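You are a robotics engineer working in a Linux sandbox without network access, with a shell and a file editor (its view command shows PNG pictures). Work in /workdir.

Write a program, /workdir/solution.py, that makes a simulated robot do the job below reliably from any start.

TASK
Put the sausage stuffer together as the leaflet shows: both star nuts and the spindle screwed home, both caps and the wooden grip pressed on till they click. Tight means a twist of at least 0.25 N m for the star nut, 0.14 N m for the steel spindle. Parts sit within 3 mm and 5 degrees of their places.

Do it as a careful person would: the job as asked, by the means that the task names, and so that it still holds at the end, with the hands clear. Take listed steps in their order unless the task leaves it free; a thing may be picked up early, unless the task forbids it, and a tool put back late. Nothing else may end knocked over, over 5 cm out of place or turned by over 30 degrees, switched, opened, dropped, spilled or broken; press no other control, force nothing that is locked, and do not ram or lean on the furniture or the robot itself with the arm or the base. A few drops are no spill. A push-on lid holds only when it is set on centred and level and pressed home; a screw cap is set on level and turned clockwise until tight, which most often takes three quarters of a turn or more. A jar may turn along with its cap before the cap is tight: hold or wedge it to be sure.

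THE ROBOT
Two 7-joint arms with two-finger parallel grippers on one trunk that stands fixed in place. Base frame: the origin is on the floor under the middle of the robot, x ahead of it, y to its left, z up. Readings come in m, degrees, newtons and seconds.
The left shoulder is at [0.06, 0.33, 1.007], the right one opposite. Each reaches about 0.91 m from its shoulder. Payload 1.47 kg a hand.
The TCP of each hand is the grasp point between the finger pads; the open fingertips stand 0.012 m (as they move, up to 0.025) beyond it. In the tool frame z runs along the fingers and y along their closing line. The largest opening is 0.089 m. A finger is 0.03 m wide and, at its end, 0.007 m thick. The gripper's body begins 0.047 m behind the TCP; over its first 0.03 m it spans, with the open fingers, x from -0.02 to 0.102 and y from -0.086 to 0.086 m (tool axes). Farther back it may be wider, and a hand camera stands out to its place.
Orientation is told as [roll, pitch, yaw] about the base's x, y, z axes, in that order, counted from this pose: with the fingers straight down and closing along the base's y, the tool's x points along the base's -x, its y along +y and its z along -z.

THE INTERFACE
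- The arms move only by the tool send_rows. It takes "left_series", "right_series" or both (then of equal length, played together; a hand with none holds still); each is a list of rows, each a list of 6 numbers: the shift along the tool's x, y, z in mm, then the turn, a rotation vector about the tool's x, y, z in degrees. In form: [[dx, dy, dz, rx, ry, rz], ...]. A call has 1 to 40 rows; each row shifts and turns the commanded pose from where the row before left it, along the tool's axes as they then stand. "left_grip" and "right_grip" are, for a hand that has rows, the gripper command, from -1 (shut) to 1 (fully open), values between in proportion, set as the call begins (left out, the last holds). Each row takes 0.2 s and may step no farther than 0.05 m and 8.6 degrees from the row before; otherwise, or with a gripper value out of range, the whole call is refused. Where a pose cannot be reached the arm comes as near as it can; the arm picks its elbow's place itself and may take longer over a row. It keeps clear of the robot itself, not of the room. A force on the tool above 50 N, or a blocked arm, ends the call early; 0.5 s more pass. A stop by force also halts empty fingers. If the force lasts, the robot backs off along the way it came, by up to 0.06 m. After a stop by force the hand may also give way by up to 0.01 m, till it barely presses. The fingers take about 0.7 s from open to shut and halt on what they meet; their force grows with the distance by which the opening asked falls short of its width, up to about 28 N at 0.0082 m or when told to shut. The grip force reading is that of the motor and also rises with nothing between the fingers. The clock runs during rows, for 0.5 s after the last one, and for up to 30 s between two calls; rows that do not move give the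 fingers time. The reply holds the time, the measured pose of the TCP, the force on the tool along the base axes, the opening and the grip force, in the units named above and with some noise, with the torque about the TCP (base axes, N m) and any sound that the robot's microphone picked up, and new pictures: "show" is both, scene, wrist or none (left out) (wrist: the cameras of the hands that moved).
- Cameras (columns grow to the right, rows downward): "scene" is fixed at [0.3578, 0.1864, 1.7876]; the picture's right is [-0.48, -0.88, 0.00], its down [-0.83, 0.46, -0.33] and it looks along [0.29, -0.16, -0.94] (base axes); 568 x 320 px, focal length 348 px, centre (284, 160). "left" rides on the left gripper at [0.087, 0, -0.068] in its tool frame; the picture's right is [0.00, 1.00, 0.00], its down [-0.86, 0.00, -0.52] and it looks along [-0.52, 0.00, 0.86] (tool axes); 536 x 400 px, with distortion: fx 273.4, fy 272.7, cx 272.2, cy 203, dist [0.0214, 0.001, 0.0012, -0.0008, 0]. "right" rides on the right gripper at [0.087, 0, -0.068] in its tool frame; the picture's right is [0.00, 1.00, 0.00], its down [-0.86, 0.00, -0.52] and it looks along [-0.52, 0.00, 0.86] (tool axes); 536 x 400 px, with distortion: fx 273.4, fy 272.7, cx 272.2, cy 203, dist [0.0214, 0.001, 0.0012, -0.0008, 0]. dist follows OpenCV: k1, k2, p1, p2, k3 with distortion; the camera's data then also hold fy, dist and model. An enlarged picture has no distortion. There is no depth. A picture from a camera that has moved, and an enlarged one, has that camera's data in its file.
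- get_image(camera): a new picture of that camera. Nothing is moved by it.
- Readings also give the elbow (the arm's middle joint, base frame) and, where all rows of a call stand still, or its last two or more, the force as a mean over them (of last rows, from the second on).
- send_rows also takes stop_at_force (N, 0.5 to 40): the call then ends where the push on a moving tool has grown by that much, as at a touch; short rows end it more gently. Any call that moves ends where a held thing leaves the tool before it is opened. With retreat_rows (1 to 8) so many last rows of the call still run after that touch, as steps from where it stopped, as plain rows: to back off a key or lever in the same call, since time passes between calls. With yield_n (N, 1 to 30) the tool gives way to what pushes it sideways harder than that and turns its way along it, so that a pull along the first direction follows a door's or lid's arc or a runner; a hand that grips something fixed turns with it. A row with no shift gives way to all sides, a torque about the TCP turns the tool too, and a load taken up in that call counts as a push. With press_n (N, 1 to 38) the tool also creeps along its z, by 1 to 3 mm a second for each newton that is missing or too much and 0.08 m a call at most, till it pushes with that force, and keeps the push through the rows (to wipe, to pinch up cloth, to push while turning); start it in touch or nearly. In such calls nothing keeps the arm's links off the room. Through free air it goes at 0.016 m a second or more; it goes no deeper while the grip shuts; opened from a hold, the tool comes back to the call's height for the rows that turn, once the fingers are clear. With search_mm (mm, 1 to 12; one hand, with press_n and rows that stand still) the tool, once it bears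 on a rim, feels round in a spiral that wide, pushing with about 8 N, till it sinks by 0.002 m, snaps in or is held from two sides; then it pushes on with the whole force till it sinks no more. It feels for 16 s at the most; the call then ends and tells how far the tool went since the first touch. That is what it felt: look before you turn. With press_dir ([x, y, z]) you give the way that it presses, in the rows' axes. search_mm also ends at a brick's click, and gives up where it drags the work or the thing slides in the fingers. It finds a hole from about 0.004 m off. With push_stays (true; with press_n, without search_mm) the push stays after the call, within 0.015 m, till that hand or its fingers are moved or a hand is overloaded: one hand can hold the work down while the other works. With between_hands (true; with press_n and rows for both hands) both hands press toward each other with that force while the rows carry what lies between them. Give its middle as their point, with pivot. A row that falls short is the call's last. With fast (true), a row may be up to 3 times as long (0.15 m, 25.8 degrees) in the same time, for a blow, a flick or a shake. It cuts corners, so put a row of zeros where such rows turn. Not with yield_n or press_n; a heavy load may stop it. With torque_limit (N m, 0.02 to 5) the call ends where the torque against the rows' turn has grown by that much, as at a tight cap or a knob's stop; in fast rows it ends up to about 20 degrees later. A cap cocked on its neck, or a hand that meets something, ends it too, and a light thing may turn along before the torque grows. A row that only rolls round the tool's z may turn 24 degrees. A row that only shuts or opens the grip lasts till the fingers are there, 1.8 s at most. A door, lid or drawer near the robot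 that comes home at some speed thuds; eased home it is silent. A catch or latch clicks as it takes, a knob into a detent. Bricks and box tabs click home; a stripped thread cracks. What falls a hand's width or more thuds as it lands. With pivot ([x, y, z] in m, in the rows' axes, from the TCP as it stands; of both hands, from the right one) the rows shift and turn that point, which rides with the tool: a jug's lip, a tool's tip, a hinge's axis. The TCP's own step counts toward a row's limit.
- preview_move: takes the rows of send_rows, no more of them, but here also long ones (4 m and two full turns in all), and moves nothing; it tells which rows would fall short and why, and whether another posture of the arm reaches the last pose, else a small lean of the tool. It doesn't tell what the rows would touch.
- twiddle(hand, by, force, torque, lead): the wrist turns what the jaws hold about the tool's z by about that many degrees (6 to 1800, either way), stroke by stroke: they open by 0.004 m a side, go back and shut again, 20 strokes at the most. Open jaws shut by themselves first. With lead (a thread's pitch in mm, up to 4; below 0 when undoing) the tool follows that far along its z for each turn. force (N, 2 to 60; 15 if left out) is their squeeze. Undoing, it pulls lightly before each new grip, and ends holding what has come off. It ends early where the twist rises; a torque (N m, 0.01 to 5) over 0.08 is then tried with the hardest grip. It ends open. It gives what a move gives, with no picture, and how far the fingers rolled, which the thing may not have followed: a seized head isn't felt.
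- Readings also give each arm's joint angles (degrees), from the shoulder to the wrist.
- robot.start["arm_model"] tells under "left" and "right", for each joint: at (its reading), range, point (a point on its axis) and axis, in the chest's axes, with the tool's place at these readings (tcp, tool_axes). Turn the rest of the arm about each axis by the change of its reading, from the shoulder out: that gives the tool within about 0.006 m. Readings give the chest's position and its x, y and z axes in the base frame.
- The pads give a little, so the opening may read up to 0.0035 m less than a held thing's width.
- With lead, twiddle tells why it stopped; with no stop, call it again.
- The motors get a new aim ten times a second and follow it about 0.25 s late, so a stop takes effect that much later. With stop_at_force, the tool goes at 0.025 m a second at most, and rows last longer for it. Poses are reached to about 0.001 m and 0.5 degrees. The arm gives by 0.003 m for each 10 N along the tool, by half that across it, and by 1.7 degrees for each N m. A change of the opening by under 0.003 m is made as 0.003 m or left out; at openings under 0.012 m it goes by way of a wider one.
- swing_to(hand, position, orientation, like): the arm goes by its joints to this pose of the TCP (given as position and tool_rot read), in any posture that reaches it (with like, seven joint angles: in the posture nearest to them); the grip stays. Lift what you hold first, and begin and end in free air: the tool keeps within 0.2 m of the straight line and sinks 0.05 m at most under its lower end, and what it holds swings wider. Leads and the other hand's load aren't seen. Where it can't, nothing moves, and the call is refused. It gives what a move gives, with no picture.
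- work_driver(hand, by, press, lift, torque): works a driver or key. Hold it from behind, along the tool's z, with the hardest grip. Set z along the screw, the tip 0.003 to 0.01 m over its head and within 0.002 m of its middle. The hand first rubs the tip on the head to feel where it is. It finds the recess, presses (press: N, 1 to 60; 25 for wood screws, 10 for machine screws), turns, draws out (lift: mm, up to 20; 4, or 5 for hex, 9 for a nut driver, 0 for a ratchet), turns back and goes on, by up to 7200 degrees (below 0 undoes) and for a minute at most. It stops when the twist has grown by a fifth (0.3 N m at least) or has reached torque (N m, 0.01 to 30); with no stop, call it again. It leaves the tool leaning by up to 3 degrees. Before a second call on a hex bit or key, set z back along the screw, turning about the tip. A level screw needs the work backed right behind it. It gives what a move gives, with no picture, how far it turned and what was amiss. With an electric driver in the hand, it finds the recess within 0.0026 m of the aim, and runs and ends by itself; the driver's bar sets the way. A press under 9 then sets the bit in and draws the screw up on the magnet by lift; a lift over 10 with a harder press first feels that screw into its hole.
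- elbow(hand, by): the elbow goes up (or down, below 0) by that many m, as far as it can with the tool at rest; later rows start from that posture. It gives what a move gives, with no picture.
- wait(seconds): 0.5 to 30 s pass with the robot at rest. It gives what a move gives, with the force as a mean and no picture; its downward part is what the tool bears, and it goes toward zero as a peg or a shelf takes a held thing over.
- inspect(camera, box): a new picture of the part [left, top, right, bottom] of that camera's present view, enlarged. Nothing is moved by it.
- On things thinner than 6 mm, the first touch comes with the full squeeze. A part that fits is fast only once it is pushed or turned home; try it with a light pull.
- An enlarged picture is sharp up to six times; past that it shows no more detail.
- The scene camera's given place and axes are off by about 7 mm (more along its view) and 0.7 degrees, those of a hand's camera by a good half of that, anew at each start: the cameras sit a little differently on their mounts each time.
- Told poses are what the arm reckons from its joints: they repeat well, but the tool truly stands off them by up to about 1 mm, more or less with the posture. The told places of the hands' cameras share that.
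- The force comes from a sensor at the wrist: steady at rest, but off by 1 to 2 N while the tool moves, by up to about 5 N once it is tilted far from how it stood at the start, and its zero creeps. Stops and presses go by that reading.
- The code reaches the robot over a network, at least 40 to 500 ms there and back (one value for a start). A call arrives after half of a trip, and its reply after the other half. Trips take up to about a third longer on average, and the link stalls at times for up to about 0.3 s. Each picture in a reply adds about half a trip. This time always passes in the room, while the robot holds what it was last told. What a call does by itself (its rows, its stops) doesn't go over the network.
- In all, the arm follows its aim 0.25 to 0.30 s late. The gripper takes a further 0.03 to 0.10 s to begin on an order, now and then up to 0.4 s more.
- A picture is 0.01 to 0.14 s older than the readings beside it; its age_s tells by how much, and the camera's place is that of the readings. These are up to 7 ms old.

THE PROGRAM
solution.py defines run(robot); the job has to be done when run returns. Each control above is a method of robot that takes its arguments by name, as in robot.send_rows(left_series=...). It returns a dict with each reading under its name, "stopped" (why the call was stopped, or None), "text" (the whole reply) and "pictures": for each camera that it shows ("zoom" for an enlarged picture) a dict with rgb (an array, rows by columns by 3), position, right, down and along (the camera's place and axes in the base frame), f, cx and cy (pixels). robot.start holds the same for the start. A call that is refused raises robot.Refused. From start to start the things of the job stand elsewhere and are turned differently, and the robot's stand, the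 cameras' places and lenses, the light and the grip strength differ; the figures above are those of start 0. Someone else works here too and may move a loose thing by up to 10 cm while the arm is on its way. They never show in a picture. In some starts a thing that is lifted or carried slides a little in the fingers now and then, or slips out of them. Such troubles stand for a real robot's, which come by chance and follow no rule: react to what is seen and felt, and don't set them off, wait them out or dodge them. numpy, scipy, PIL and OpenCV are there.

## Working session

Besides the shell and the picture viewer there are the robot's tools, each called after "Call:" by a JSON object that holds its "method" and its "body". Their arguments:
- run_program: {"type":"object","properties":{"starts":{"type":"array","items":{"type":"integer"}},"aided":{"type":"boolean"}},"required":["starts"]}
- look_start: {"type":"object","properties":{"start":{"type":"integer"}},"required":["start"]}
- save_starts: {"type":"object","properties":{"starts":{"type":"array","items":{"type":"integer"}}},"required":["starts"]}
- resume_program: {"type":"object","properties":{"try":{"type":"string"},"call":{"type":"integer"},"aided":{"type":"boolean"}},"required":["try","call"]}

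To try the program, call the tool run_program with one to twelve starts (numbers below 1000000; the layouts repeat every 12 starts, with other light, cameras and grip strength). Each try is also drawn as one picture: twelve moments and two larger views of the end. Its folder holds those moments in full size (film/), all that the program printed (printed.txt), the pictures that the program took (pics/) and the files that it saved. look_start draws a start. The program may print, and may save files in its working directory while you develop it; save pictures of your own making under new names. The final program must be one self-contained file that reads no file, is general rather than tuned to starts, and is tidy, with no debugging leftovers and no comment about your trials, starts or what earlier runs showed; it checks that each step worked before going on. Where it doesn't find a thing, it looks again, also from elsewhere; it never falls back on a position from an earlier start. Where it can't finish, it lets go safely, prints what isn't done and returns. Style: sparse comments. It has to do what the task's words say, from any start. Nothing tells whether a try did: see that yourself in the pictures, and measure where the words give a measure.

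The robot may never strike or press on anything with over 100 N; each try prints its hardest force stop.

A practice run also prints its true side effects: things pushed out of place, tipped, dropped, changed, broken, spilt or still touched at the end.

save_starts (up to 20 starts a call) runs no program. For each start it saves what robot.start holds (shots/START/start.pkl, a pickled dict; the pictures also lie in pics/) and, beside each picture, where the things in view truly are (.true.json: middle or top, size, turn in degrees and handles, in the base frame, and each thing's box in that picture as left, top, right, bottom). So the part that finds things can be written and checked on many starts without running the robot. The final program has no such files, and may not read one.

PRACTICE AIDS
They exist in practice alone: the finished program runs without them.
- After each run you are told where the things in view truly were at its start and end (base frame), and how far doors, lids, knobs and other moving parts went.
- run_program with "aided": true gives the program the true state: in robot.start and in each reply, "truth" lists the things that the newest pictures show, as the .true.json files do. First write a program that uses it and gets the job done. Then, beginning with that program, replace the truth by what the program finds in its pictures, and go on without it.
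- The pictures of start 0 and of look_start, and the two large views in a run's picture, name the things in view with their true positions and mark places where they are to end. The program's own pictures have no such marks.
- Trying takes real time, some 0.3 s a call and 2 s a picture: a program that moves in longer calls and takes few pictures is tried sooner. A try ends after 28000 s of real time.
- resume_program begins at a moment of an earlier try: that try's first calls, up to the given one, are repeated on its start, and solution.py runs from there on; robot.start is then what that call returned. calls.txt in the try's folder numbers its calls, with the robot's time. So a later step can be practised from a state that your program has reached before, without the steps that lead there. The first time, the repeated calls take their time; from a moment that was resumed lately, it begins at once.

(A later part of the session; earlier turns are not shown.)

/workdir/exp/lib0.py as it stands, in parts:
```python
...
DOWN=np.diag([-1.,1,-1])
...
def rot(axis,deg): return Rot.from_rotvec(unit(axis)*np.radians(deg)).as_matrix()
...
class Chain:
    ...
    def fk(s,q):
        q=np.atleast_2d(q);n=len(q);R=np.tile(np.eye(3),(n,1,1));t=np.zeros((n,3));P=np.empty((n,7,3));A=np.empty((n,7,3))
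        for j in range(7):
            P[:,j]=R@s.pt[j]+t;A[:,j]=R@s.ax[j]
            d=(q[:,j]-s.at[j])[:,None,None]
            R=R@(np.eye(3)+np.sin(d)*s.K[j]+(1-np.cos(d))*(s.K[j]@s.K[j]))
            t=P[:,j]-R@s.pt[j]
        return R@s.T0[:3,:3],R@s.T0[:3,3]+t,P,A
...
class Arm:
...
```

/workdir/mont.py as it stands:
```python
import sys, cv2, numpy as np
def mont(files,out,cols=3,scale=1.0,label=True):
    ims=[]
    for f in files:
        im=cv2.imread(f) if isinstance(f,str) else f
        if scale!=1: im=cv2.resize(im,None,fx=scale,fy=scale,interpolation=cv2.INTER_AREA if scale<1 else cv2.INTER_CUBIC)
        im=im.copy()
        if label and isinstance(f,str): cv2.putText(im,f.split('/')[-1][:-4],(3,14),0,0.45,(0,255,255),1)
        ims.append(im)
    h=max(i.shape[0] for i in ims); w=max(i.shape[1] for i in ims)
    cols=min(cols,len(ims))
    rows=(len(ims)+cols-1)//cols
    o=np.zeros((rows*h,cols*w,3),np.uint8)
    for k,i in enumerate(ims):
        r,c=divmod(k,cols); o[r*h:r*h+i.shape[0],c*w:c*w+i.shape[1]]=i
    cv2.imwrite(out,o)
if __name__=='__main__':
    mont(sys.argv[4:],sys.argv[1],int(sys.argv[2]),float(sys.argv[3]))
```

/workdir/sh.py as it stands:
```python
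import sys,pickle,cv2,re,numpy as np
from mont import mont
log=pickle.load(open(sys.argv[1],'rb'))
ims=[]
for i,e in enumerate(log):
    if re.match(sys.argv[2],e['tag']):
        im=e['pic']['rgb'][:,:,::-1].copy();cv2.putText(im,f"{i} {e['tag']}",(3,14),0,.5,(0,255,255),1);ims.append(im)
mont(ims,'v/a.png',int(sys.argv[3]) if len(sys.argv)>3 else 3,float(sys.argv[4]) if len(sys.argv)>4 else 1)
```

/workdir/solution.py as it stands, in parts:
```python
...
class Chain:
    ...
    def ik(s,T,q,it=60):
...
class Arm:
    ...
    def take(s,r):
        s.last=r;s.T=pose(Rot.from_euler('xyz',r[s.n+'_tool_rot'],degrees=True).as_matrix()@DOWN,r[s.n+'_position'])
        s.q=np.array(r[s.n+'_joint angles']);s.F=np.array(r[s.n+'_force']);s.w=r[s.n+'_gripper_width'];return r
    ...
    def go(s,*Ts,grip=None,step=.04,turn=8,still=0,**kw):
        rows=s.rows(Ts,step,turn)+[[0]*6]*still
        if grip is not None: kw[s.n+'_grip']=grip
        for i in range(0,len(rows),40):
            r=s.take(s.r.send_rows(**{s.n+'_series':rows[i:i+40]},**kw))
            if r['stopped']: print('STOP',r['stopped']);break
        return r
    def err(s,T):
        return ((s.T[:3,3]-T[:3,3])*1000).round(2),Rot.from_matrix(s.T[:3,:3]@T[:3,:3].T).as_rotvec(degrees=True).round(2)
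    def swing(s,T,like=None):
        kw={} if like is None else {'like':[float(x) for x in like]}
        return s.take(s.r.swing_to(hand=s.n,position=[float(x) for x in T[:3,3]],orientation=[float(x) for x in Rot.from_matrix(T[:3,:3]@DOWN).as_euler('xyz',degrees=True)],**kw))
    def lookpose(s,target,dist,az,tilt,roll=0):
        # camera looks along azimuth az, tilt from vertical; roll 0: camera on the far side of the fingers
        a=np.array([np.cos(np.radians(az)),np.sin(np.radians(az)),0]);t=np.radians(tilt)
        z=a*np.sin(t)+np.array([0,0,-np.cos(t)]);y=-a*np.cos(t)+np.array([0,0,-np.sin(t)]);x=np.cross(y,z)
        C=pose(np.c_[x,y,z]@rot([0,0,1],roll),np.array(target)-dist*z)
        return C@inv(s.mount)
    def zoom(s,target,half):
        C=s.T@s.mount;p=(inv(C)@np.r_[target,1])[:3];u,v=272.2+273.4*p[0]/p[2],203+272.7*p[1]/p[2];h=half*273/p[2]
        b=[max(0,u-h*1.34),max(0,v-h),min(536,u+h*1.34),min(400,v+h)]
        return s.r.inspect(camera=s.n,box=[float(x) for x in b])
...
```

```bash
cd /workdir
cat > src/a_math.py <<'E'
"""Assembles the sausage stuffer: finds each part with the hand cameras, plans a grip for it and fits it."""
import cv2
import numpy as np
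from scipy.spatial import cKDTree
from scipy.spatial.transform import Rotation

MM = 0.001
X, Y, Z = np.eye(3)


class Trouble(Exception):
    """A step did not work out."""


# ---------------------------------------------------------------- poses

def norm(v):
    return np.linalg.norm(v, axis=-1)


def unit(v):
    v = np.asarray(v, float)
    return v / (norm(v)[..., None] + 1e-12)


def pose(rotation=None, position=(0, 0, 0)):
    T = np.eye(4)
    if rotation is not None:
        T[:3, :3] = rotation
    T[:3, 3] = position
    return T


def shift(v):
    return pose(None, v)


def mm(x, y, z):
    return np.array([x, y, z]) * MM


def turn(axis, degrees, about=(0, 0, 0)):
    R = Rotation.from_rotvec(unit(axis) * np.radians(degrees)).as_matrix()
    return pose(R, about - R @ about)


def inv(T):
    return np.linalg.inv(T)


def apply(T, points):
    return points @ T[:3, :3].T + T[:3, 3]


def rotvec(R):
    return Rotation.from_matrix(R[..., :3, :3]).as_rotvec()


def nudged(T, step, about):
    R = Rotation.from_rotvec(step[3:]).as_matrix()
    return pose(R, about - R @ about + step[:3]) @ T


def angle(a, b):
    return np.degrees(np.arccos(np.clip(np.sum(unit(a) * unit(b), -1), -1, 1)))


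def heading(v):
    return np.degrees(np.arctan2(v[..., 1], v[..., 0]))


def level(degrees):
    a = np.radians(degrees)
    return np.stack([np.cos(a), np.sin(a), 0 * a], -1)


def frame(z, y, position=(0, 0, 0)):
    z = unit(z)
    x = unit(np.cross(y, z))
    return pose(np.c_[x, np.cross(z, x), z], position)


def between(A, B, share):
    R = Rotation.from_rotvec(rotvec(inv(A) @ B) * share).as_matrix()
    return pose(A[:3, :3] @ R, A[:3, 3] + (B[:3, 3] - A[:3, 3]) * share)


def gap(A, B):
    return norm(A[:3, 3] - B[:3, 3]), np.degrees(norm(rotvec(inv(A) @ B)))


E
cat > src/b_solids.py <<'E'
# ---------------------------------------------------------------- solids

def spread(count):
    count = max(int(np.ceil(count)), 1)
    return (np.arange(count) + 0.5) / count


def inside(polygon, points):
    a, b = polygon, np.roll(polygon, -1, 0)
    x, y = points[:, :1], points[:, 1:2]
    crossing = a[:, 0] + (y - a[:, 1]) * (b[:, 0] - a[:, 0]) / (b[:, 1] - a[:, 1] + 1e-15)
    return (((a[:, 1] > y) != (b[:, 1] > y)) & (x < crossing)).sum(1) % 2 == 1


def rows_of(*columns):
    return np.concatenate([c.reshape(-1, 3) for c in np.broadcast_arrays(*columns)], 1)


class Solid:
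    """An outline in mm, counter-clockwise. Edge rows hold a point, its tangent and both faces' normals."""

    def __init__(self, outline, colour, at=(0, 0, 0), axis=Z):
        self.colour = colour
        self.place = frame(axis, Y if axis[2] else Z, mm(*at))
        self.back = inv(self.place)
        self.a = np.array(outline, float) * MM
        self.b = np.roll(self.a, -1, 0)
        self.along = unit(self.b - self.a)
        self.out = self.along[:, ::-1] * [1, -1]
        self.corner = angle(self.along, np.roll(self.along, 1, 0)) > 24


class Lathe(Solid):
    def sweep(self, degrees, rz):
        return level(degrees)[:, None] * rz[..., :1] + Z * rz[..., 1:]

    def sample(self, step):
        creases, contours, skin = [], [], []
        sides = spread(72) * 360
        for i, (a, b, out) in enumerate(zip(self.a, self.b, self.out)):
            line = a + (b - a) * spread(norm(b - a) / step)[:, None]
            if a[0] > 0:
                ring = spread(max(2 * np.pi * a[0] / step, 16)) * 360
                (creases if self.corner[i] else contours).append(rows_of(
                    self.sweep(ring, a), level(ring + 90)[:, None],
                    self.sweep(ring, self.out[i - 1]), self.sweep(ring, out)))
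            if out[0] > 0.2:
                contours.append(rows_of(self.sweep(sides, line), self.sweep(sides, self.along[i]),
                                        self.sweep(sides - 2.5, out), self.sweep(sides + 2.5, out)))
            for point in line[line[:, 0] > 0]:
                ring = spread(2 * np.pi * point[0] / step) * 360
                skin.append(rows_of(self.sweep(ring, point), self.sweep(ring, out)))
        return creases, contours, skin

    def blocks(self, start, way):
        (r0, z0), (r1, z1) = self.a.T, self.b.T
        flat = z0 == z1
        z, dz = start[:, 2:], way[:, 2:] + 1e-12
        pp, pd, dd = (np.sum(u[:, :2] * v[:, :2], 1)[:, None] for u, v in ((start, start), (start, way), (way, way)))
        t = (z0[flat] - z) / dz
        rr = pp + 2 * t * pd + t * t * dd
        hit = ((t > 0) & (t < 1) & ((rr - r0[flat] ** 2) * (rr - r1[flat] ** 2) < 0)).any(1)
        r0, z0, r1, z1 = r0[~flat], z0[~flat], r1[~flat], z1[~flat]
        slope = (r1 - r0) / (z1 - z0)
        r, dr = r0 + slope * (z - z0), slope * dz
        a, b = dd - dr * dr + 1e-15, pd - r * dr
        root = b * b - a * (pp - r * r)
        for sign in (-1, 1):
            t = (sign * np.sqrt(np.abs(root)) - b) / a
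            hit |= ((root > 0) & (t > 0) & (t < 1) & ((z + t * dz - z0) * (z + t * dz - z1) < 0)).any(1)
        return hit


class Prism(Solid):
    def __init__(self, outline, low, high, colour, **where):
        super().__init__(outline, colour, **where)
        self.low, self.high = low * MM, high * MM

    def sample(self, step):
        creases, contours, skin = [], [], []
        ups = Z * (self.low + (self.high - self.low) * spread((self.high - self.low) / step))[:, None]
        lifted = (np.c_[v, np.zeros(len(v))] for v in (self.a, self.b, self.along, self.out, np.roll(self.out, 1, 0)))
        for corner, a, b, along, out, before in zip(self.corner, *lifted):
            line = a + (b - a) * spread(norm(b - a) / step)[:, None]
            creases += [rows_of(line + Z * self.low, along, out, -Z), rows_of(line + Z * self.high, along, out, Z)]
            (creases if corner else contours).append(rows_of(a + ups, Z, before, out))
            skin.append(rows_of(line[:, None] + ups, out))
        spans = (lo + (hi - lo) * spread((hi - lo) / step) for lo, hi in zip(self.a.min(0), self.a.max(0)))
        face = np.stack(np.meshgrid(*spans, [0.0]), -1).reshape(-1, 3)
        face = face[inside(self.a, face)]
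        return creases, contours, skin + [rows_of(face + Z * self.low, -Z), rows_of(face + Z * self.high, Z)]

    def blocks(self, start, way):
        side = self.b - self.a
        dx, dy = self.a[:, 0] - start[:, :1], self.a[:, 1] - start[:, 1:2]
        cross = way[:, :1] * side[:, 1] - way[:, 1:2] * side[:, 0] + 1e-15
        t = (dx * side[:, 1] - dy * side[:, 0]) / cross
        s = (dx * way[:, 1:2] - dy * way[:, :1]) / cross
        z = start[:, 2:] + t * way[:, 2:]
        hit = ((t > 0) & (t < 1) & (s >= 0) & (s <= 1) & (z > self.low) & (z < self.high)).any(1)
        for height in (self.low, self.high):
            t = (height - start[:, 2]) / (way[:, 2] + 1e-12)
            hit |= (t > 0) & (t < 1) & inside(self.a, start + way * t[:, None])
        return hit


def block(x, y, z, colour):
    (x0, x1), (y0, y1) = sorted(x), sorted(y)
    return Prism([(x0, y0), (x1, y0), (x1, y1), (x0, y1)], *z, colour)


def pin(x, y, radius, low, high, tip, taper, colour="steel"):
    return Lathe([(0, low), (radius, low), (radius, high - taper), (tip, high), (0, high)], colour, at=(x, y, 0))


class Shape:
    def __init__(self, solids, step=1.5):
        self.solids, self.step = solids, step * MM
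        edges, sharp, skin, colours = [], [], [], []
        for solid in solids:
            creases, contours, faces = solid.sample(self.step)
            for rows, store in ((creases + contours, edges), (faces, skin)):
                rows = np.concatenate(rows)
                rows = rows.reshape(len(rows), -1, 3) @ solid.place[:3, :3].T
                rows[:, 0] += solid.place[:3, 3]
                store.append(rows)
            sharp.append(np.arange(len(edges[-1])) < sum(map(len, creases)))
            colours += [solid.colour] * len(skin[-1])
        self.edges, self.sharp, self.skin = map(np.concatenate, (edges, sharp, skin))
        self.colours = np.array(colours)
        points = np.r_[self.edges[self.sharp, 0], self.skin[:, 0]]
        self.cloud = points[np.unique(np.floor(points / (3 * MM)), axis=0, return_index=True)[1]]
        self.middle = (points.min(0) + points.max(0)) / 2
        self.radius = norm(points - self.middle).max()

    def hides(self, points, eye):
        hidden = np.zeros(len(points), bool)
        way = eye - points
        near = norm(np.cross(self.middle - points, unit(way))) < self.radius
        if near.any():
            for solid in self.solids:
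                hidden[near] |= solid.blocks(apply(solid.back, points[near]), way[near] @ solid.back[:3, :3].T)
        return hidden

    def outline(self, eye):
        way = eye - self.edges[:, 0]
        first, second = (np.einsum("ij,ij->i", way, self.edges[:, k]) > 0 for k in (2, 3))
        return np.flatnonzero((first != second) | (self.sharp & first))


E
cat > exp/lib1.py <<'E'
def nat_ik(ch,T,it=40):
    T=np.array(T).reshape(-1,4,4);n=len(T)
    w=T[:,:3,3]-.247*T[:,:3,2]-ch.pt[0]
    q=np.zeros((n,7));q[:,0]=np.arctan2(w[:,1],w[:,0])*np.sign(ch.ax[0,2]);q[:,1]=.4;q[:,3]=1.5;q[:,5]=1.0
    R=ch.fk(q)[0];D=R.transpose(0,2,1)@T[:,:3,:3]
    q[:,6]=np.arctan2(D[:,1,0]-D[:,0,1],D[:,0,0]+D[:,1,1])*np.sign(ch.ax[6]@ch.T0[:3,2])
    for i in range(it):
        R,p,P,A=ch.fk(q)
        e=np.c_[T[:,:3,3]-p,0.2*Rot.from_matrix(T[:,:3,:3]@R.transpose(0,2,1)).as_rotvec()]
        J=np.concatenate([np.cross(A,p[:,None]-P),0.2*A],2).transpose(0,2,1);J[:,:,2]=0
        dq=(J.transpose(0,2,1)@np.linalg.solve(J@J.transpose(0,2,1)+1e-4*np.eye(6),e[...,None]))[...,0]
        dq*=np.minimum(1,0.4/(np.abs(dq).max(1,keepdims=True)+1e-9))
        q=q+dq;q[:,:6]=np.clip(q[:,:6],ch.lim[:6,0]+.05,ch.lim[:6,1]-.05)
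    q[:,6]=(q[:,6]+np.pi)%(2*np.pi)-np.pi
    return np.degrees(q),np.linalg.norm(e,axis=1)
E
cat exp/lib0.py exp/lib1.py > exp/lib.py; python3 - <<'E'
import sys; sys.path.insert(0,'/workdir/exp')
from lib import *
d=pickle.load(open(f'/workdir/shots/0/start.pkl','rb'))
class R: start=d
a=Arm(R,'right')
for z in (.745,.85,.95,1.05):
  for tilt in (-30,-15,0,15,30,45,60,90):
    rs=np.arange(.2,.95,.005)
    Ts=[pose(rot([0,1,0],-tilt)@rot([0,0,1],180)@DOWN,[.06+r,-.33,z]) for r in rs]
    q,e=nat_ik(a.chain,Ts);ok=e<3e-4
    if ok.any():
        g=ok&(q[:,5]>15)
        print(z,tilt,rs[ok][[0,-1]],'q6>15 from',rs[g][:1],q[ok][-1].round())
E
```

```text
0.745 -30 [0.2  0.59] q6>15 from [0.2] [ -0.  77.   0.  30.  -0. 103.  -0.]
0.745 -15 [0.2   0.655] q6>15 from [0.2] [-0. 74.  0. 35. -0. 86. -0.]
0.745 0 [0.225 0.725] q6>15 from [0.275] [-0. 81.  0. 23. -0. 76. -0.]
0.745 15 [0.28  0.785] q6>15 from [0.585] [-0. 84.  0. 23. -0. 58. -0.]
0.745 30 [0.315 0.83 ] q6>15 from [0.77] [-0. 82.  0. 33. -0. 35. -0.]
0.745 45 [0.29 0.86] q6>15 from [0.86] [-0. 88.  0. 31. -0. 16.  0.]
0.745 60 [0.405 0.865] q6>15 from [] [-0. 93.  0. 33.  0. -6. -0.]
0.745 90 [0.61 0.8 ] q6>15 from [] [ -0. 108.   0.  28.  -0. -47.  -0.]
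0.85 -30 [0.2  0.58] q6>15 from [0.2] [ -0.  64.   0.  36.  -0. 110.  -0.]
0.85 -15 [0.2  0.65] q6>15 from [0.2] [-0. 68.  0. 28. -0. 99. -0.]
0.85 0 [0.2   0.715] q6>15 from [0.2] [-0. 65.  0. 35. -0. 80. -0.]
0.85 15 [0.275 0.78 ] q6>15 from [0.275] [-0. 68.  0. 35. -0. 62. -0.]
0.85 30 [0.34  0.835] q6>15 from [0.705] [-0. 72.  0. 34. -0. 44. -0.]
0.85 45 [0.375 0.875] q6>15 from [0.855] [-0. 79.  0. 30. -0. 26. -0.]
0.85 60 [0.365 0.89 ] q6>15 from [] [-0. 83.  0. 34. -0.  3.  0.]
0.85 90 [0.59 0.85] q6>15 from [] [ -0.  96.   0.  33.   0. -38.  -0.]
0.95 -30 [0.2  0.56] q6>15 from [0.2] [ -0.  58.   0.  30.  -0. 121.  -0.]
0.95 -15 [0.2   0.625] q6>15 from [0.2] [ -0.  58.   0.  31.  -0. 107.  -0.]
0.95 0 [0.2   0.695] q6>15 from [0.2] [-0. 59.  0. 31. -0. 91. -0.]
0.95 15 [0.2   0.765] q6>15 from [0.2] [-0. 62.  0. 29. -0. 74. -0.]
0.95 30 [0.28  0.825] q6>15 from [0.28] [-0. 64.  0. 32. -0. 53. -0.]
0.95 45 [0.365 0.87 ] q6>15 from [0.81] [-0. 67.  0. 36. -0. 32. -0.]
0.95 60 [0.405 0.9  ] q6>15 from [] [-0. 77.  0. 28. -0. 15.  0.]
0.95 90 [0.525 0.88 ] q6>15 from [] [ -0.  87.   0.  32.   0. -29.  -0.]
1.05 -30 [0.2  0.52] q6>15 from [0.2] [ -0.  50.   0.  27.  -0. 132.  -0.]
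1.05 -15 [0.2  0.58] q6>15 from [0.2] [ -0.  45.   0.  36.  -0. 114.  -0.]
1.05 0 [0.2   0.655] q6>15 from [0.2] [ -0.  49.   0.  31.  -0. 100.  -0.]
1.05 15 [0.2  0.73] q6>15 from [0.2] [-0. 52.  0. 29. -0. 83. -0.]
1.05 30 [0.2 0.8] q6>15 from [0.2] [-0. 58.  0. 26. -0. 66. -0.]
1.05 45 [0.205 0.855] q6>15 from [0.205] [-0. 61.  0. 30. -0. 44. -0.]
1.05 60 [0.365 0.89 ] q6>15 from [0.88] [-0. 65.  0. 34. -0. 21. -0.]
1.05 90 [0.395 0.895] q6>15 from [] [ -0.  83.   0.  23.   0. -16.  -0.]
```

```bash
cd /workdir && cat > exp/e3.py <<'E'
def run(robot):
    L,Rr=Arm(robot,'left'),Arm(robot,'right')
    log=[];out=open('out.txt','w')
    def P(*a): print(*a,file=out,flush=True)
    def rec(a,tag,r):
        p=list(r['pictures'].values())[0]
        log.append(dict(tag=tag,arm=a.n,T=a.T.copy(),q=a.q,w=a.w,pic=p,other=(Rr if a is L else L).T.copy(),oq=(Rr if a is L else L).q))
    home={}
    for a,sg in ((L,1),(Rr,-1)):
        T=home[a.n]=pose(rot([0,0,1],180)@DOWN,[0.4,0.45*sg,1.08])
        r=robot.preview_move(**{a.n+'_series':[[0,0,0,0,0,170],[0,0,0,0,0,-340],[800,0,0,0,0,0]]});P(r)
        q=nat_ik(a.chain,T)[0][0];t=a.last['clock']
        r=a.swing(T,q);P('swing',q,a.q,a.err(T),r['clock']-t)
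    def view(a,tag,tg,dist,az,tilt,roll,halfs,full=False,dq=None):
        T=a.lookpose(tg,dist,az,tilt,roll)
        u2=T.copy();u2[2,3]=max(u2[2,3],1.0)
        q,e=nat_ik(a.chain,u2)
        if dq is not None: q=q+dq
        q,e=a.chain.ik(u2,np.radians(q));q2,e2=a.chain.ik(T,q)
        if max(e[0],e2[0])>1e-3: P('unreach',tag,az,tilt,roll);return
        if a.T[2,3]<.995:
            up=a.T.copy();up[2,3]=1.0;a.go(up)
        try: a.swing(u2,np.degrees(q[0]))
        except robot.Refused as ex: P('refused',tag,az,tilt,ex);return
        qs=a.q
        a.go(T,still=2);P(tag,az,tilt,roll,np.degrees(q[0]).round(),qs.round(),np.degrees(q2[0]).round(),a.q.round())
        if full: rec(a,f'full_{tag}_{az}_{tilt}_{roll}',robot.get_image(camera=a.n))
        for n,t,h in halfs:
            try: rec(a,f'{n}_{az}_{tilt}_{roll}',a.zoom(t,h))
            except Exception as ex: P('zoomfail',n,ex)
    base=[.659,.084,.735];can=[.697,.405,.778];noz=[.72,.51,.745];pis=[.555,.307,.746];wh=[.565,.498,.741]
    bar=[.655,-.145,.744];nut=[.58,-.133,.738];vent=[.655,-.28,.741];sp=[.555,-.32,.738];red=[.58,-.198,.737];gr=[.552,-.242,.748];tube=[.73,-.175,.858]
    zl=[('can',can,.075),('outlet',[.64,.405,.76],.03),('handle',[.745,.405,.795],.04),('noz',noz,.05),('pis',pis,.04),('wheel',wh,.04)]
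    zr=[('bar',bar,.08),('bush',bar,.025),('nut',nut,.025),('vent',vent,.02),('spindle',sp,.05),('red',red,.02),('grip',gr,.025)]
    zb=[('base',[.659,.084,.78],.13)]
    for a,sg in ((L,1),(Rr,-1)):
        az0=-20 if sg>0 else 35
        for az,tilt,roll,d in ((0,10,0,.34),(0,10,60,.34),(0,10,-60,.34),(0,25,120,.34),(0,25,-120,.34),(0,30,165,.34),(0,45,0,.36),(50,40,0,.36),(-50,40,0,.36),(0,20,0,.45)):
            view(a,'B',[.659,.084,.76],d,az0+az,tilt,roll,zb,True)
        for s in (-1,1): view(a,'B',[.659,.084,.76],.34,az0,10,0,zb,False,np.array([-40,0,70,0,0,0,0])*s)
        view(a,'F',[.68,.6,.72] if sg>0 else [.68,-.1,.72],.36,20,5,0,[])
        for g in (1,0.3,-0.4,-.8,-1):
            a.take(robot.send_rows(**{a.n+'_series':[[0]*6],a.n+'_grip':g}));a.take(robot.wait(seconds=.5))
            for s in ((-1,1) if g>0 else (0,)): rec(a,f'finger{g}',a.zoom((a.T@[0.003,s*a.w/2,0.003,1])[:3],0.035))
        a.go(a.T,grip=1)
        if sg>0:
            for az,tilt in ((-60,45),(-90,55),(-80,70),(-120,40),(60,65),(90,60)): view(a,'L',[.65,.43,.76],.33,az,tilt,0,zl)
            for az,tilt in ((-35,75),(-25,82)): view(a,'R',[.6,-.2,.76],.36,az,tilt,0,zr)
            view(a,'B',[.659,.084,.78],.36,-35,75,0,zb+[('ring',base,.06)])
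        else:
            for az,tilt in ((50,75),(40,82)): view(a,'L',[.62,.40,.76],.38,az,tilt,0,zl)
            for az,tilt in ((80,70),(100,75),(140,50)): view(a,'R',[.58,-.25,.76],.3,az,tilt,0,zr)
        up=a.T.copy();up[2,3]=1.05;a.go(up);a.swing(home[a.n],nat_ik(a.chain,home[a.n])[0][0])
    for yaw in (180,90):
        T=pose(rot([0,0,1],yaw)@DOWN,[0.55,0.25,1.0]);L.go(T)
        view(Rr,'hand',[.55,.25,1.1],.42,70,85,0,[('hand',[.55,.25,1.1],.14)],True)
    pickle.dump(log,open('log.pkl','wb'))
E
cat exp/lib.py exp/e3.py > solution.py
```

```text
(no output)
```

Call:
{"method": "run_program", "body": {"starts": [4], "aided": true}}

```text
start 4: the program ran to its end; ended at 276 s after 224 calls; force stops 1, the hardest at 50 N; side effects: none; picture: runs/007_start4/film.png
truly, at the start (base frame, m): stuffer base middle [0.659, 0.084, 0.805], turned 164.0 degrees; filled canister middle [0.697, 0.405, 0.778], turned -90.0 degrees; white nozzle middle [0.72, 0.51, 0.745], turned -90.0 degrees; white piston middle [0.555, 0.307, 0.746], turned 51.0 degrees; green crossbar middle [0.655, -0.145, 0.744], turned -90.0 degrees; spacer tube middle [0.73, -0.105, 0.793], turned -90.0 degrees; spacer tube middle [0.73, -0.175, 0.793], turned -90.0 degrees; black handwheel middle [0.565, 0.498, 0.741], turned 92.0 degrees; star nut middle [0.553, -0.069, 0.738], turned 55.0 degrees; star nut middle [0.58, -0.133, 0.738], turned -90.0 degrees; yellow vent cap middle [0.655, -0.28, 0.741], turned 102.0 degrees; steel spindle middle [0.555, -0.32, 0.738], turned 67.0 degrees; red wheel cap middle [0.58, -0.198, 0.737], turned -90.0 degrees; wooden grip middle [0.552, -0.242, 0.748], turned -39.0 degrees; press parts board middle [0.66, -0.185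, 0.739], turned -90.0 degrees; canister board middle [0.66, 0.405, 0.728], turned -90.0 degrees
truly, at the end (base frame, m): stuffer base middle [0.659, 0.084, 0.805], turned 164.0 degrees; filled canister middle [0.697, 0.405, 0.778], turned -90.0 degrees; white nozzle middle [0.72, 0.51, 0.745], turned -90.0 degrees; white piston middle [0.555, 0.307, 0.746], turned 51.0 degrees; green crossbar middle [0.655, -0.145, 0.744], turned -90.0 degrees; spacer tube middle [0.73, -0.105, 0.793], turned -90.0 degrees; spacer tube middle [0.73, -0.175, 0.793], turned -90.0 degrees; black handwheel middle [0.565, 0.498, 0.741], turned 92.0 degrees; star nut middle [0.553, -0.069, 0.738], turned 55.0 degrees; star nut middle [0.58, -0.133, 0.738], turned -90.0 degrees; yellow vent cap middle [0.655, -0.28, 0.741], turned 102.0 degrees; steel spindle middle [0.555, -0.32, 0.738], turned 67.0 degrees; red wheel cap middle [0.58, -0.198, 0.737], turned -90.0 degrees; wooden grip middle [0.552, -0.242, 0.748], turned -39.0 degrees; canister board middle [0.66, 0.405, 0.728], turned -90.0 degrees
truly, parts that move: smoker lid turns from 0 (shut) to 102 (open) degrees: -0 at the start, -0 to -0 on the way, -0 at the end
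STOP stopped in row 4 (left hand): the force on the tool passed its limit at 50 N (the readings are from after the stop); the commanded pose is now the measured one
```

```bash
cd /workdir; d=$(ls -d runs/* | tail -1); cat $d/out.txt | sed 's/  */ /g; s/\. / /g' | cut -c1-700 | awk 'NR<5 || NR%3==0 || /unre|refus/'; python3 sh.py $d/log.pkl '(full_)?hand_' 4 0.8
```

```text
{'stopped': None, 'text': "left hand would fall short: row 1, 2, 3 (row 1: the arm would meet the robot's body; short by 0.0 m and 84.0 degrees; no clear posture reaches the last pose from here)", 'left hand would fall short': "row 1, 2, 3 (row 1: the arm would meet the robot's body; short by 0.0 m and 84.0 degrees; no clear posture reaches the last pose from here)", 'truth': [{'name': 'stuffer base', 'centre': [0.659, 0.084, 0.805], 'size': [0.22, 0.136, 0.169], 'yaw': 164.0, 'tilt': 0, 'foot_top_z': [0.72, 0.889]}, {'name': 'filled canister', 'centre': [0.697, 0.405, 0.778], 'size': [0.086, 0.136, 0.1], 'yaw': -90.0, 'tilt': 0, 'foot_top_z': [0.728, 0.828]}, {'name': 'white nozzle', 'centr
swing [-19.4798 -22.8274 0 120.798 0.0062 82.0382 -19.4703] [-17.2 -22.6 -1.8 120.7 -0.8 82.2 -18.6] (array([ 0.1, -0.3, -0.5]), array([-0 , 0.3, 0.1])) 3.6
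{'stopped': None, 'text': 'right hand would fall short: row 2, 3 (row 2: joint 7 at its end (1 is at the shoulder); short by 0.0 m and 127.0 degrees; no clear posture reaches the last pose from here)', 'right hand would fall short': 'row 2, 3 (row 2: joint 7 at its end (1 is at the shoulder); short by 0.0 m and 127.0 degrees; no clear posture reaches the last pose from here)', 'truth': [{'name': 'stuffer base', 'centre': [0.659, 0.084, 0.805], 'size': [0.22, 0.136, 0.169], 'yaw': 164.0, 'tilt': 0, 'foot_top_z': [0.72, 0.889]}, {'name': 'filled canister', 'centre': [0.697, 0.405, 0.778], 'size': [0.086, 0.136, 0.1], 'yaw': -90.0, 'tilt': 0, 'foot_top_z': [0.728, 0.828]}, {'name': 'white nozzl
swing [-19.3993 -22.8605 0 120.8227 0.0048 82.0324 -19.4059] [-18.7 -23 -0.6 121 -0.3 81.9 -19.2] (array([-0.2, -0.2, -0.3]), array([-0.1, -0.1, -0 ])) 7.1
B -20 10 60 [ 10 8 -0 110 43 48 -98.] [ 6 8 4 111 43 48 -98.] [ 10 9 0 111 44 47 -99.] [ 7 9 4 111 42 47 -98.]
B -20 25 -120 [ 37 17 0 93 -29 72 152.] [ 37 17 -1 93 -29 73 152.] [ 36 18 -0 95 -30 70 153.] [ 37 18 -1 95 -29 70 153.]
B 30 40 0 [ 62 17 -0 111 -74 80 127.] [ 59 17 4 111 -74 81 127.] [ 62 23 -0 113 -75 78 135.] [ 61 24 1 112 -76 78 134.]
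B -20 10 0 [ 73 -4 -52 133 -21 9 19.] [ 68 -4 -47 133 -19 9 18.] [ 74 -2 -53 134 -17 6 17.] [ 68 -2 -47 134 -17 6 17.]
L -60 45 0 [ -53 35 -0 87 66 101 -127.] [ -53 34 1 87 66 100 -127.] [ -52 45 -0 88 65 96 -136.] [ -53 43 1 88 65 97 -134.]
unreach L -90 55 0
unreach L -80 70 0
unreach L -120 40 0
unreach L 90 60 0
R -35 75 0 [ 61 2 0 157 -155 88 171.] [ 53 2 8 157 -155 88 171.] [ 43 54 14 142 -165 124 172.] [ 48 42 12 148 -159 117 175.]
B 35 10 0 [ 35 12 0 116 1 11 -1.] [ 33 12 2 116 1 11 -1.] [ 35 13 0 117 1 9 -1.] [ 34 13 1 117 -1 9 0.]
B 35 25 120 [ 47 33 -0 71 -29 76 145.] [ 47 33 -1 71 -28 76 145.] [ 47 33 -0 73 -29 74 146.] [ 47 33 -1 73 -28 74 146.]
B 35 45 0 [ 34 7 -0 156 -1 -59 0.] [ 37 7 -4 156 -2 -59 1.] [ 34 28 0 152 -1 -76 -0.] [ 36 28 -3 152 -1 -76 1.]
refused B 85 40 it found no way there; nothing moved
B 35 20 0 [ 35 -8 0 134 2 3 -2.] [ 36 -8 -1 134 3 3 -3.] [ 35 -8 0 134 2 3 -2.] [ 33 -8 1 134 0 4 -0.]
F 20 5 0 [ 20 4 -0 123 -1 17 1.] [ 18 4 2 123 -0 17 1.] [ 20 6 -0 125 -1 13 1.] [ 18 6 2 125 -1 13 1.]
unreach L 50 75 0
R 80 70 0 [ -42 41 -0 94 74 120 -136.] [ -43 41 2 94 74 120 -136.] [ -41 70 -1 78 69 116 -150.] [ -42 70 1 78 68 116 -150.]
unreach R 100 75 0
unreach R 140 50 0
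refused hand 70 85 it found no way there; nothing moved
refused hand 70 85 it found no way there; nothing movedTraceback (most recent call last):
  File "/workdir/sh.py", line 8, in <module>
    mont(ims,'v/a.png',int(sys.argv[3]) if len(sys.argv)>3 else 3,float(sys.argv[4]) if len(sys.argv)>4 else 1)
    ~~~~^^^^^^^^^^^^^^^^^^^^^^^^^^^^^^^^^^^^^^^^^^^^^^^^^^^^^^^^^^^^^^^^^^^^^^^^^^^^^^^^^^^^^^^^^^^^^^^^^^^^^^^
  File "/workdir/mont.py", line 10, in mont
    h=max(i.shape[0] for i in ims); w=max(i.shape[1] for i in ims)
ValueError: max() iterable argument is empty
```

View /workdir/v/a.png

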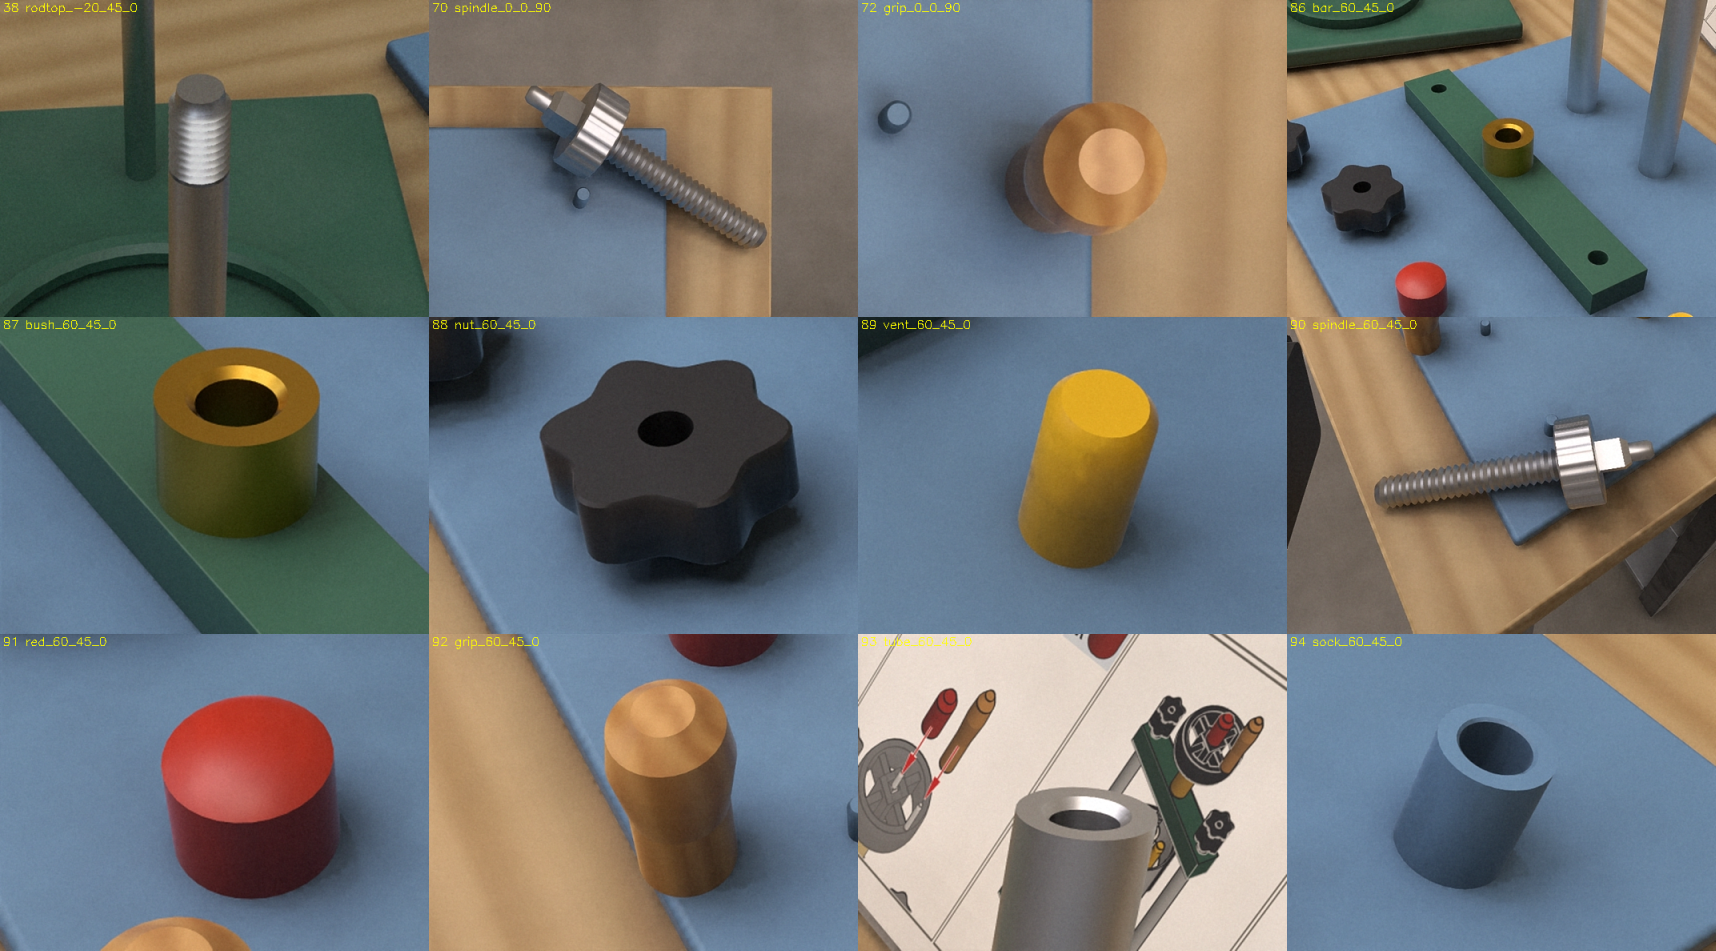

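```bash
cd /workdir; d=runs/007_start4; grep -n -i stop $d/calls.txt; python3 - <<'E'
import pickle,numpy as np
np.set_printoptions(precision=3,suppress=True,linewidth=150)
log=pickle.load(open('/workdir/runs/007_start4/log.pkl','rb'))
for i,e in enumerate(log):
    if e['tag'].split('_')[0] in('can','bar','ring'): print(i,e['tag'],e['arm'],e['T'][:3,3],e['T'][:3,2],e['q'])
E
python3 sh.py $d/log.pkl '(can|handle|noz|pis|wheel)_|ring' 5 0.64
```

```text
29 can_-60_45_0 left [0.557 0.592 0.914] [ 0.486 -0.843 -0.232] [ -52.9   42.6    1.    87.9   64.8   96.9 -134.4]
35 can_60_65_0 left [0.539 0.237 0.821] [0.496 0.862 0.103] [ 42.   48.5   0.2 111.3 -80.6  99.9 160.1]
41 bar_-35_75_0 left [ 0.388 -0.052  0.841] [ 0.788 -0.55   0.277] [  47.9   41.5   12.4  147.6 -158.8  117.   175.2]
48 bar_-25_82_0 left [ 0.365 -0.09   0.884] [ 0.834 -0.388  0.392] [  68.2   40.5    7.5  138.5 -132.9  115.8  175.6]
56 ring_-35_75_0 left [0.447 0.233 0.809] [ 0.786 -0.551  0.281] [  23.3   57.2  -24.7  155.8  151.5  142.2 -175.2]
84 can_40_82_0 right [0.406 0.22  0.798] [0.702 0.594 0.392] [  65.7   61.9    2.2  109.9 -155.7  106.5  174.3]
90 bar_80_70_0 right [ 0.545 -0.446  0.791] [0.169 0.967 0.193] [ -42.2   70.1    0.6   78.    67.5  115.6 -149.9]
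```

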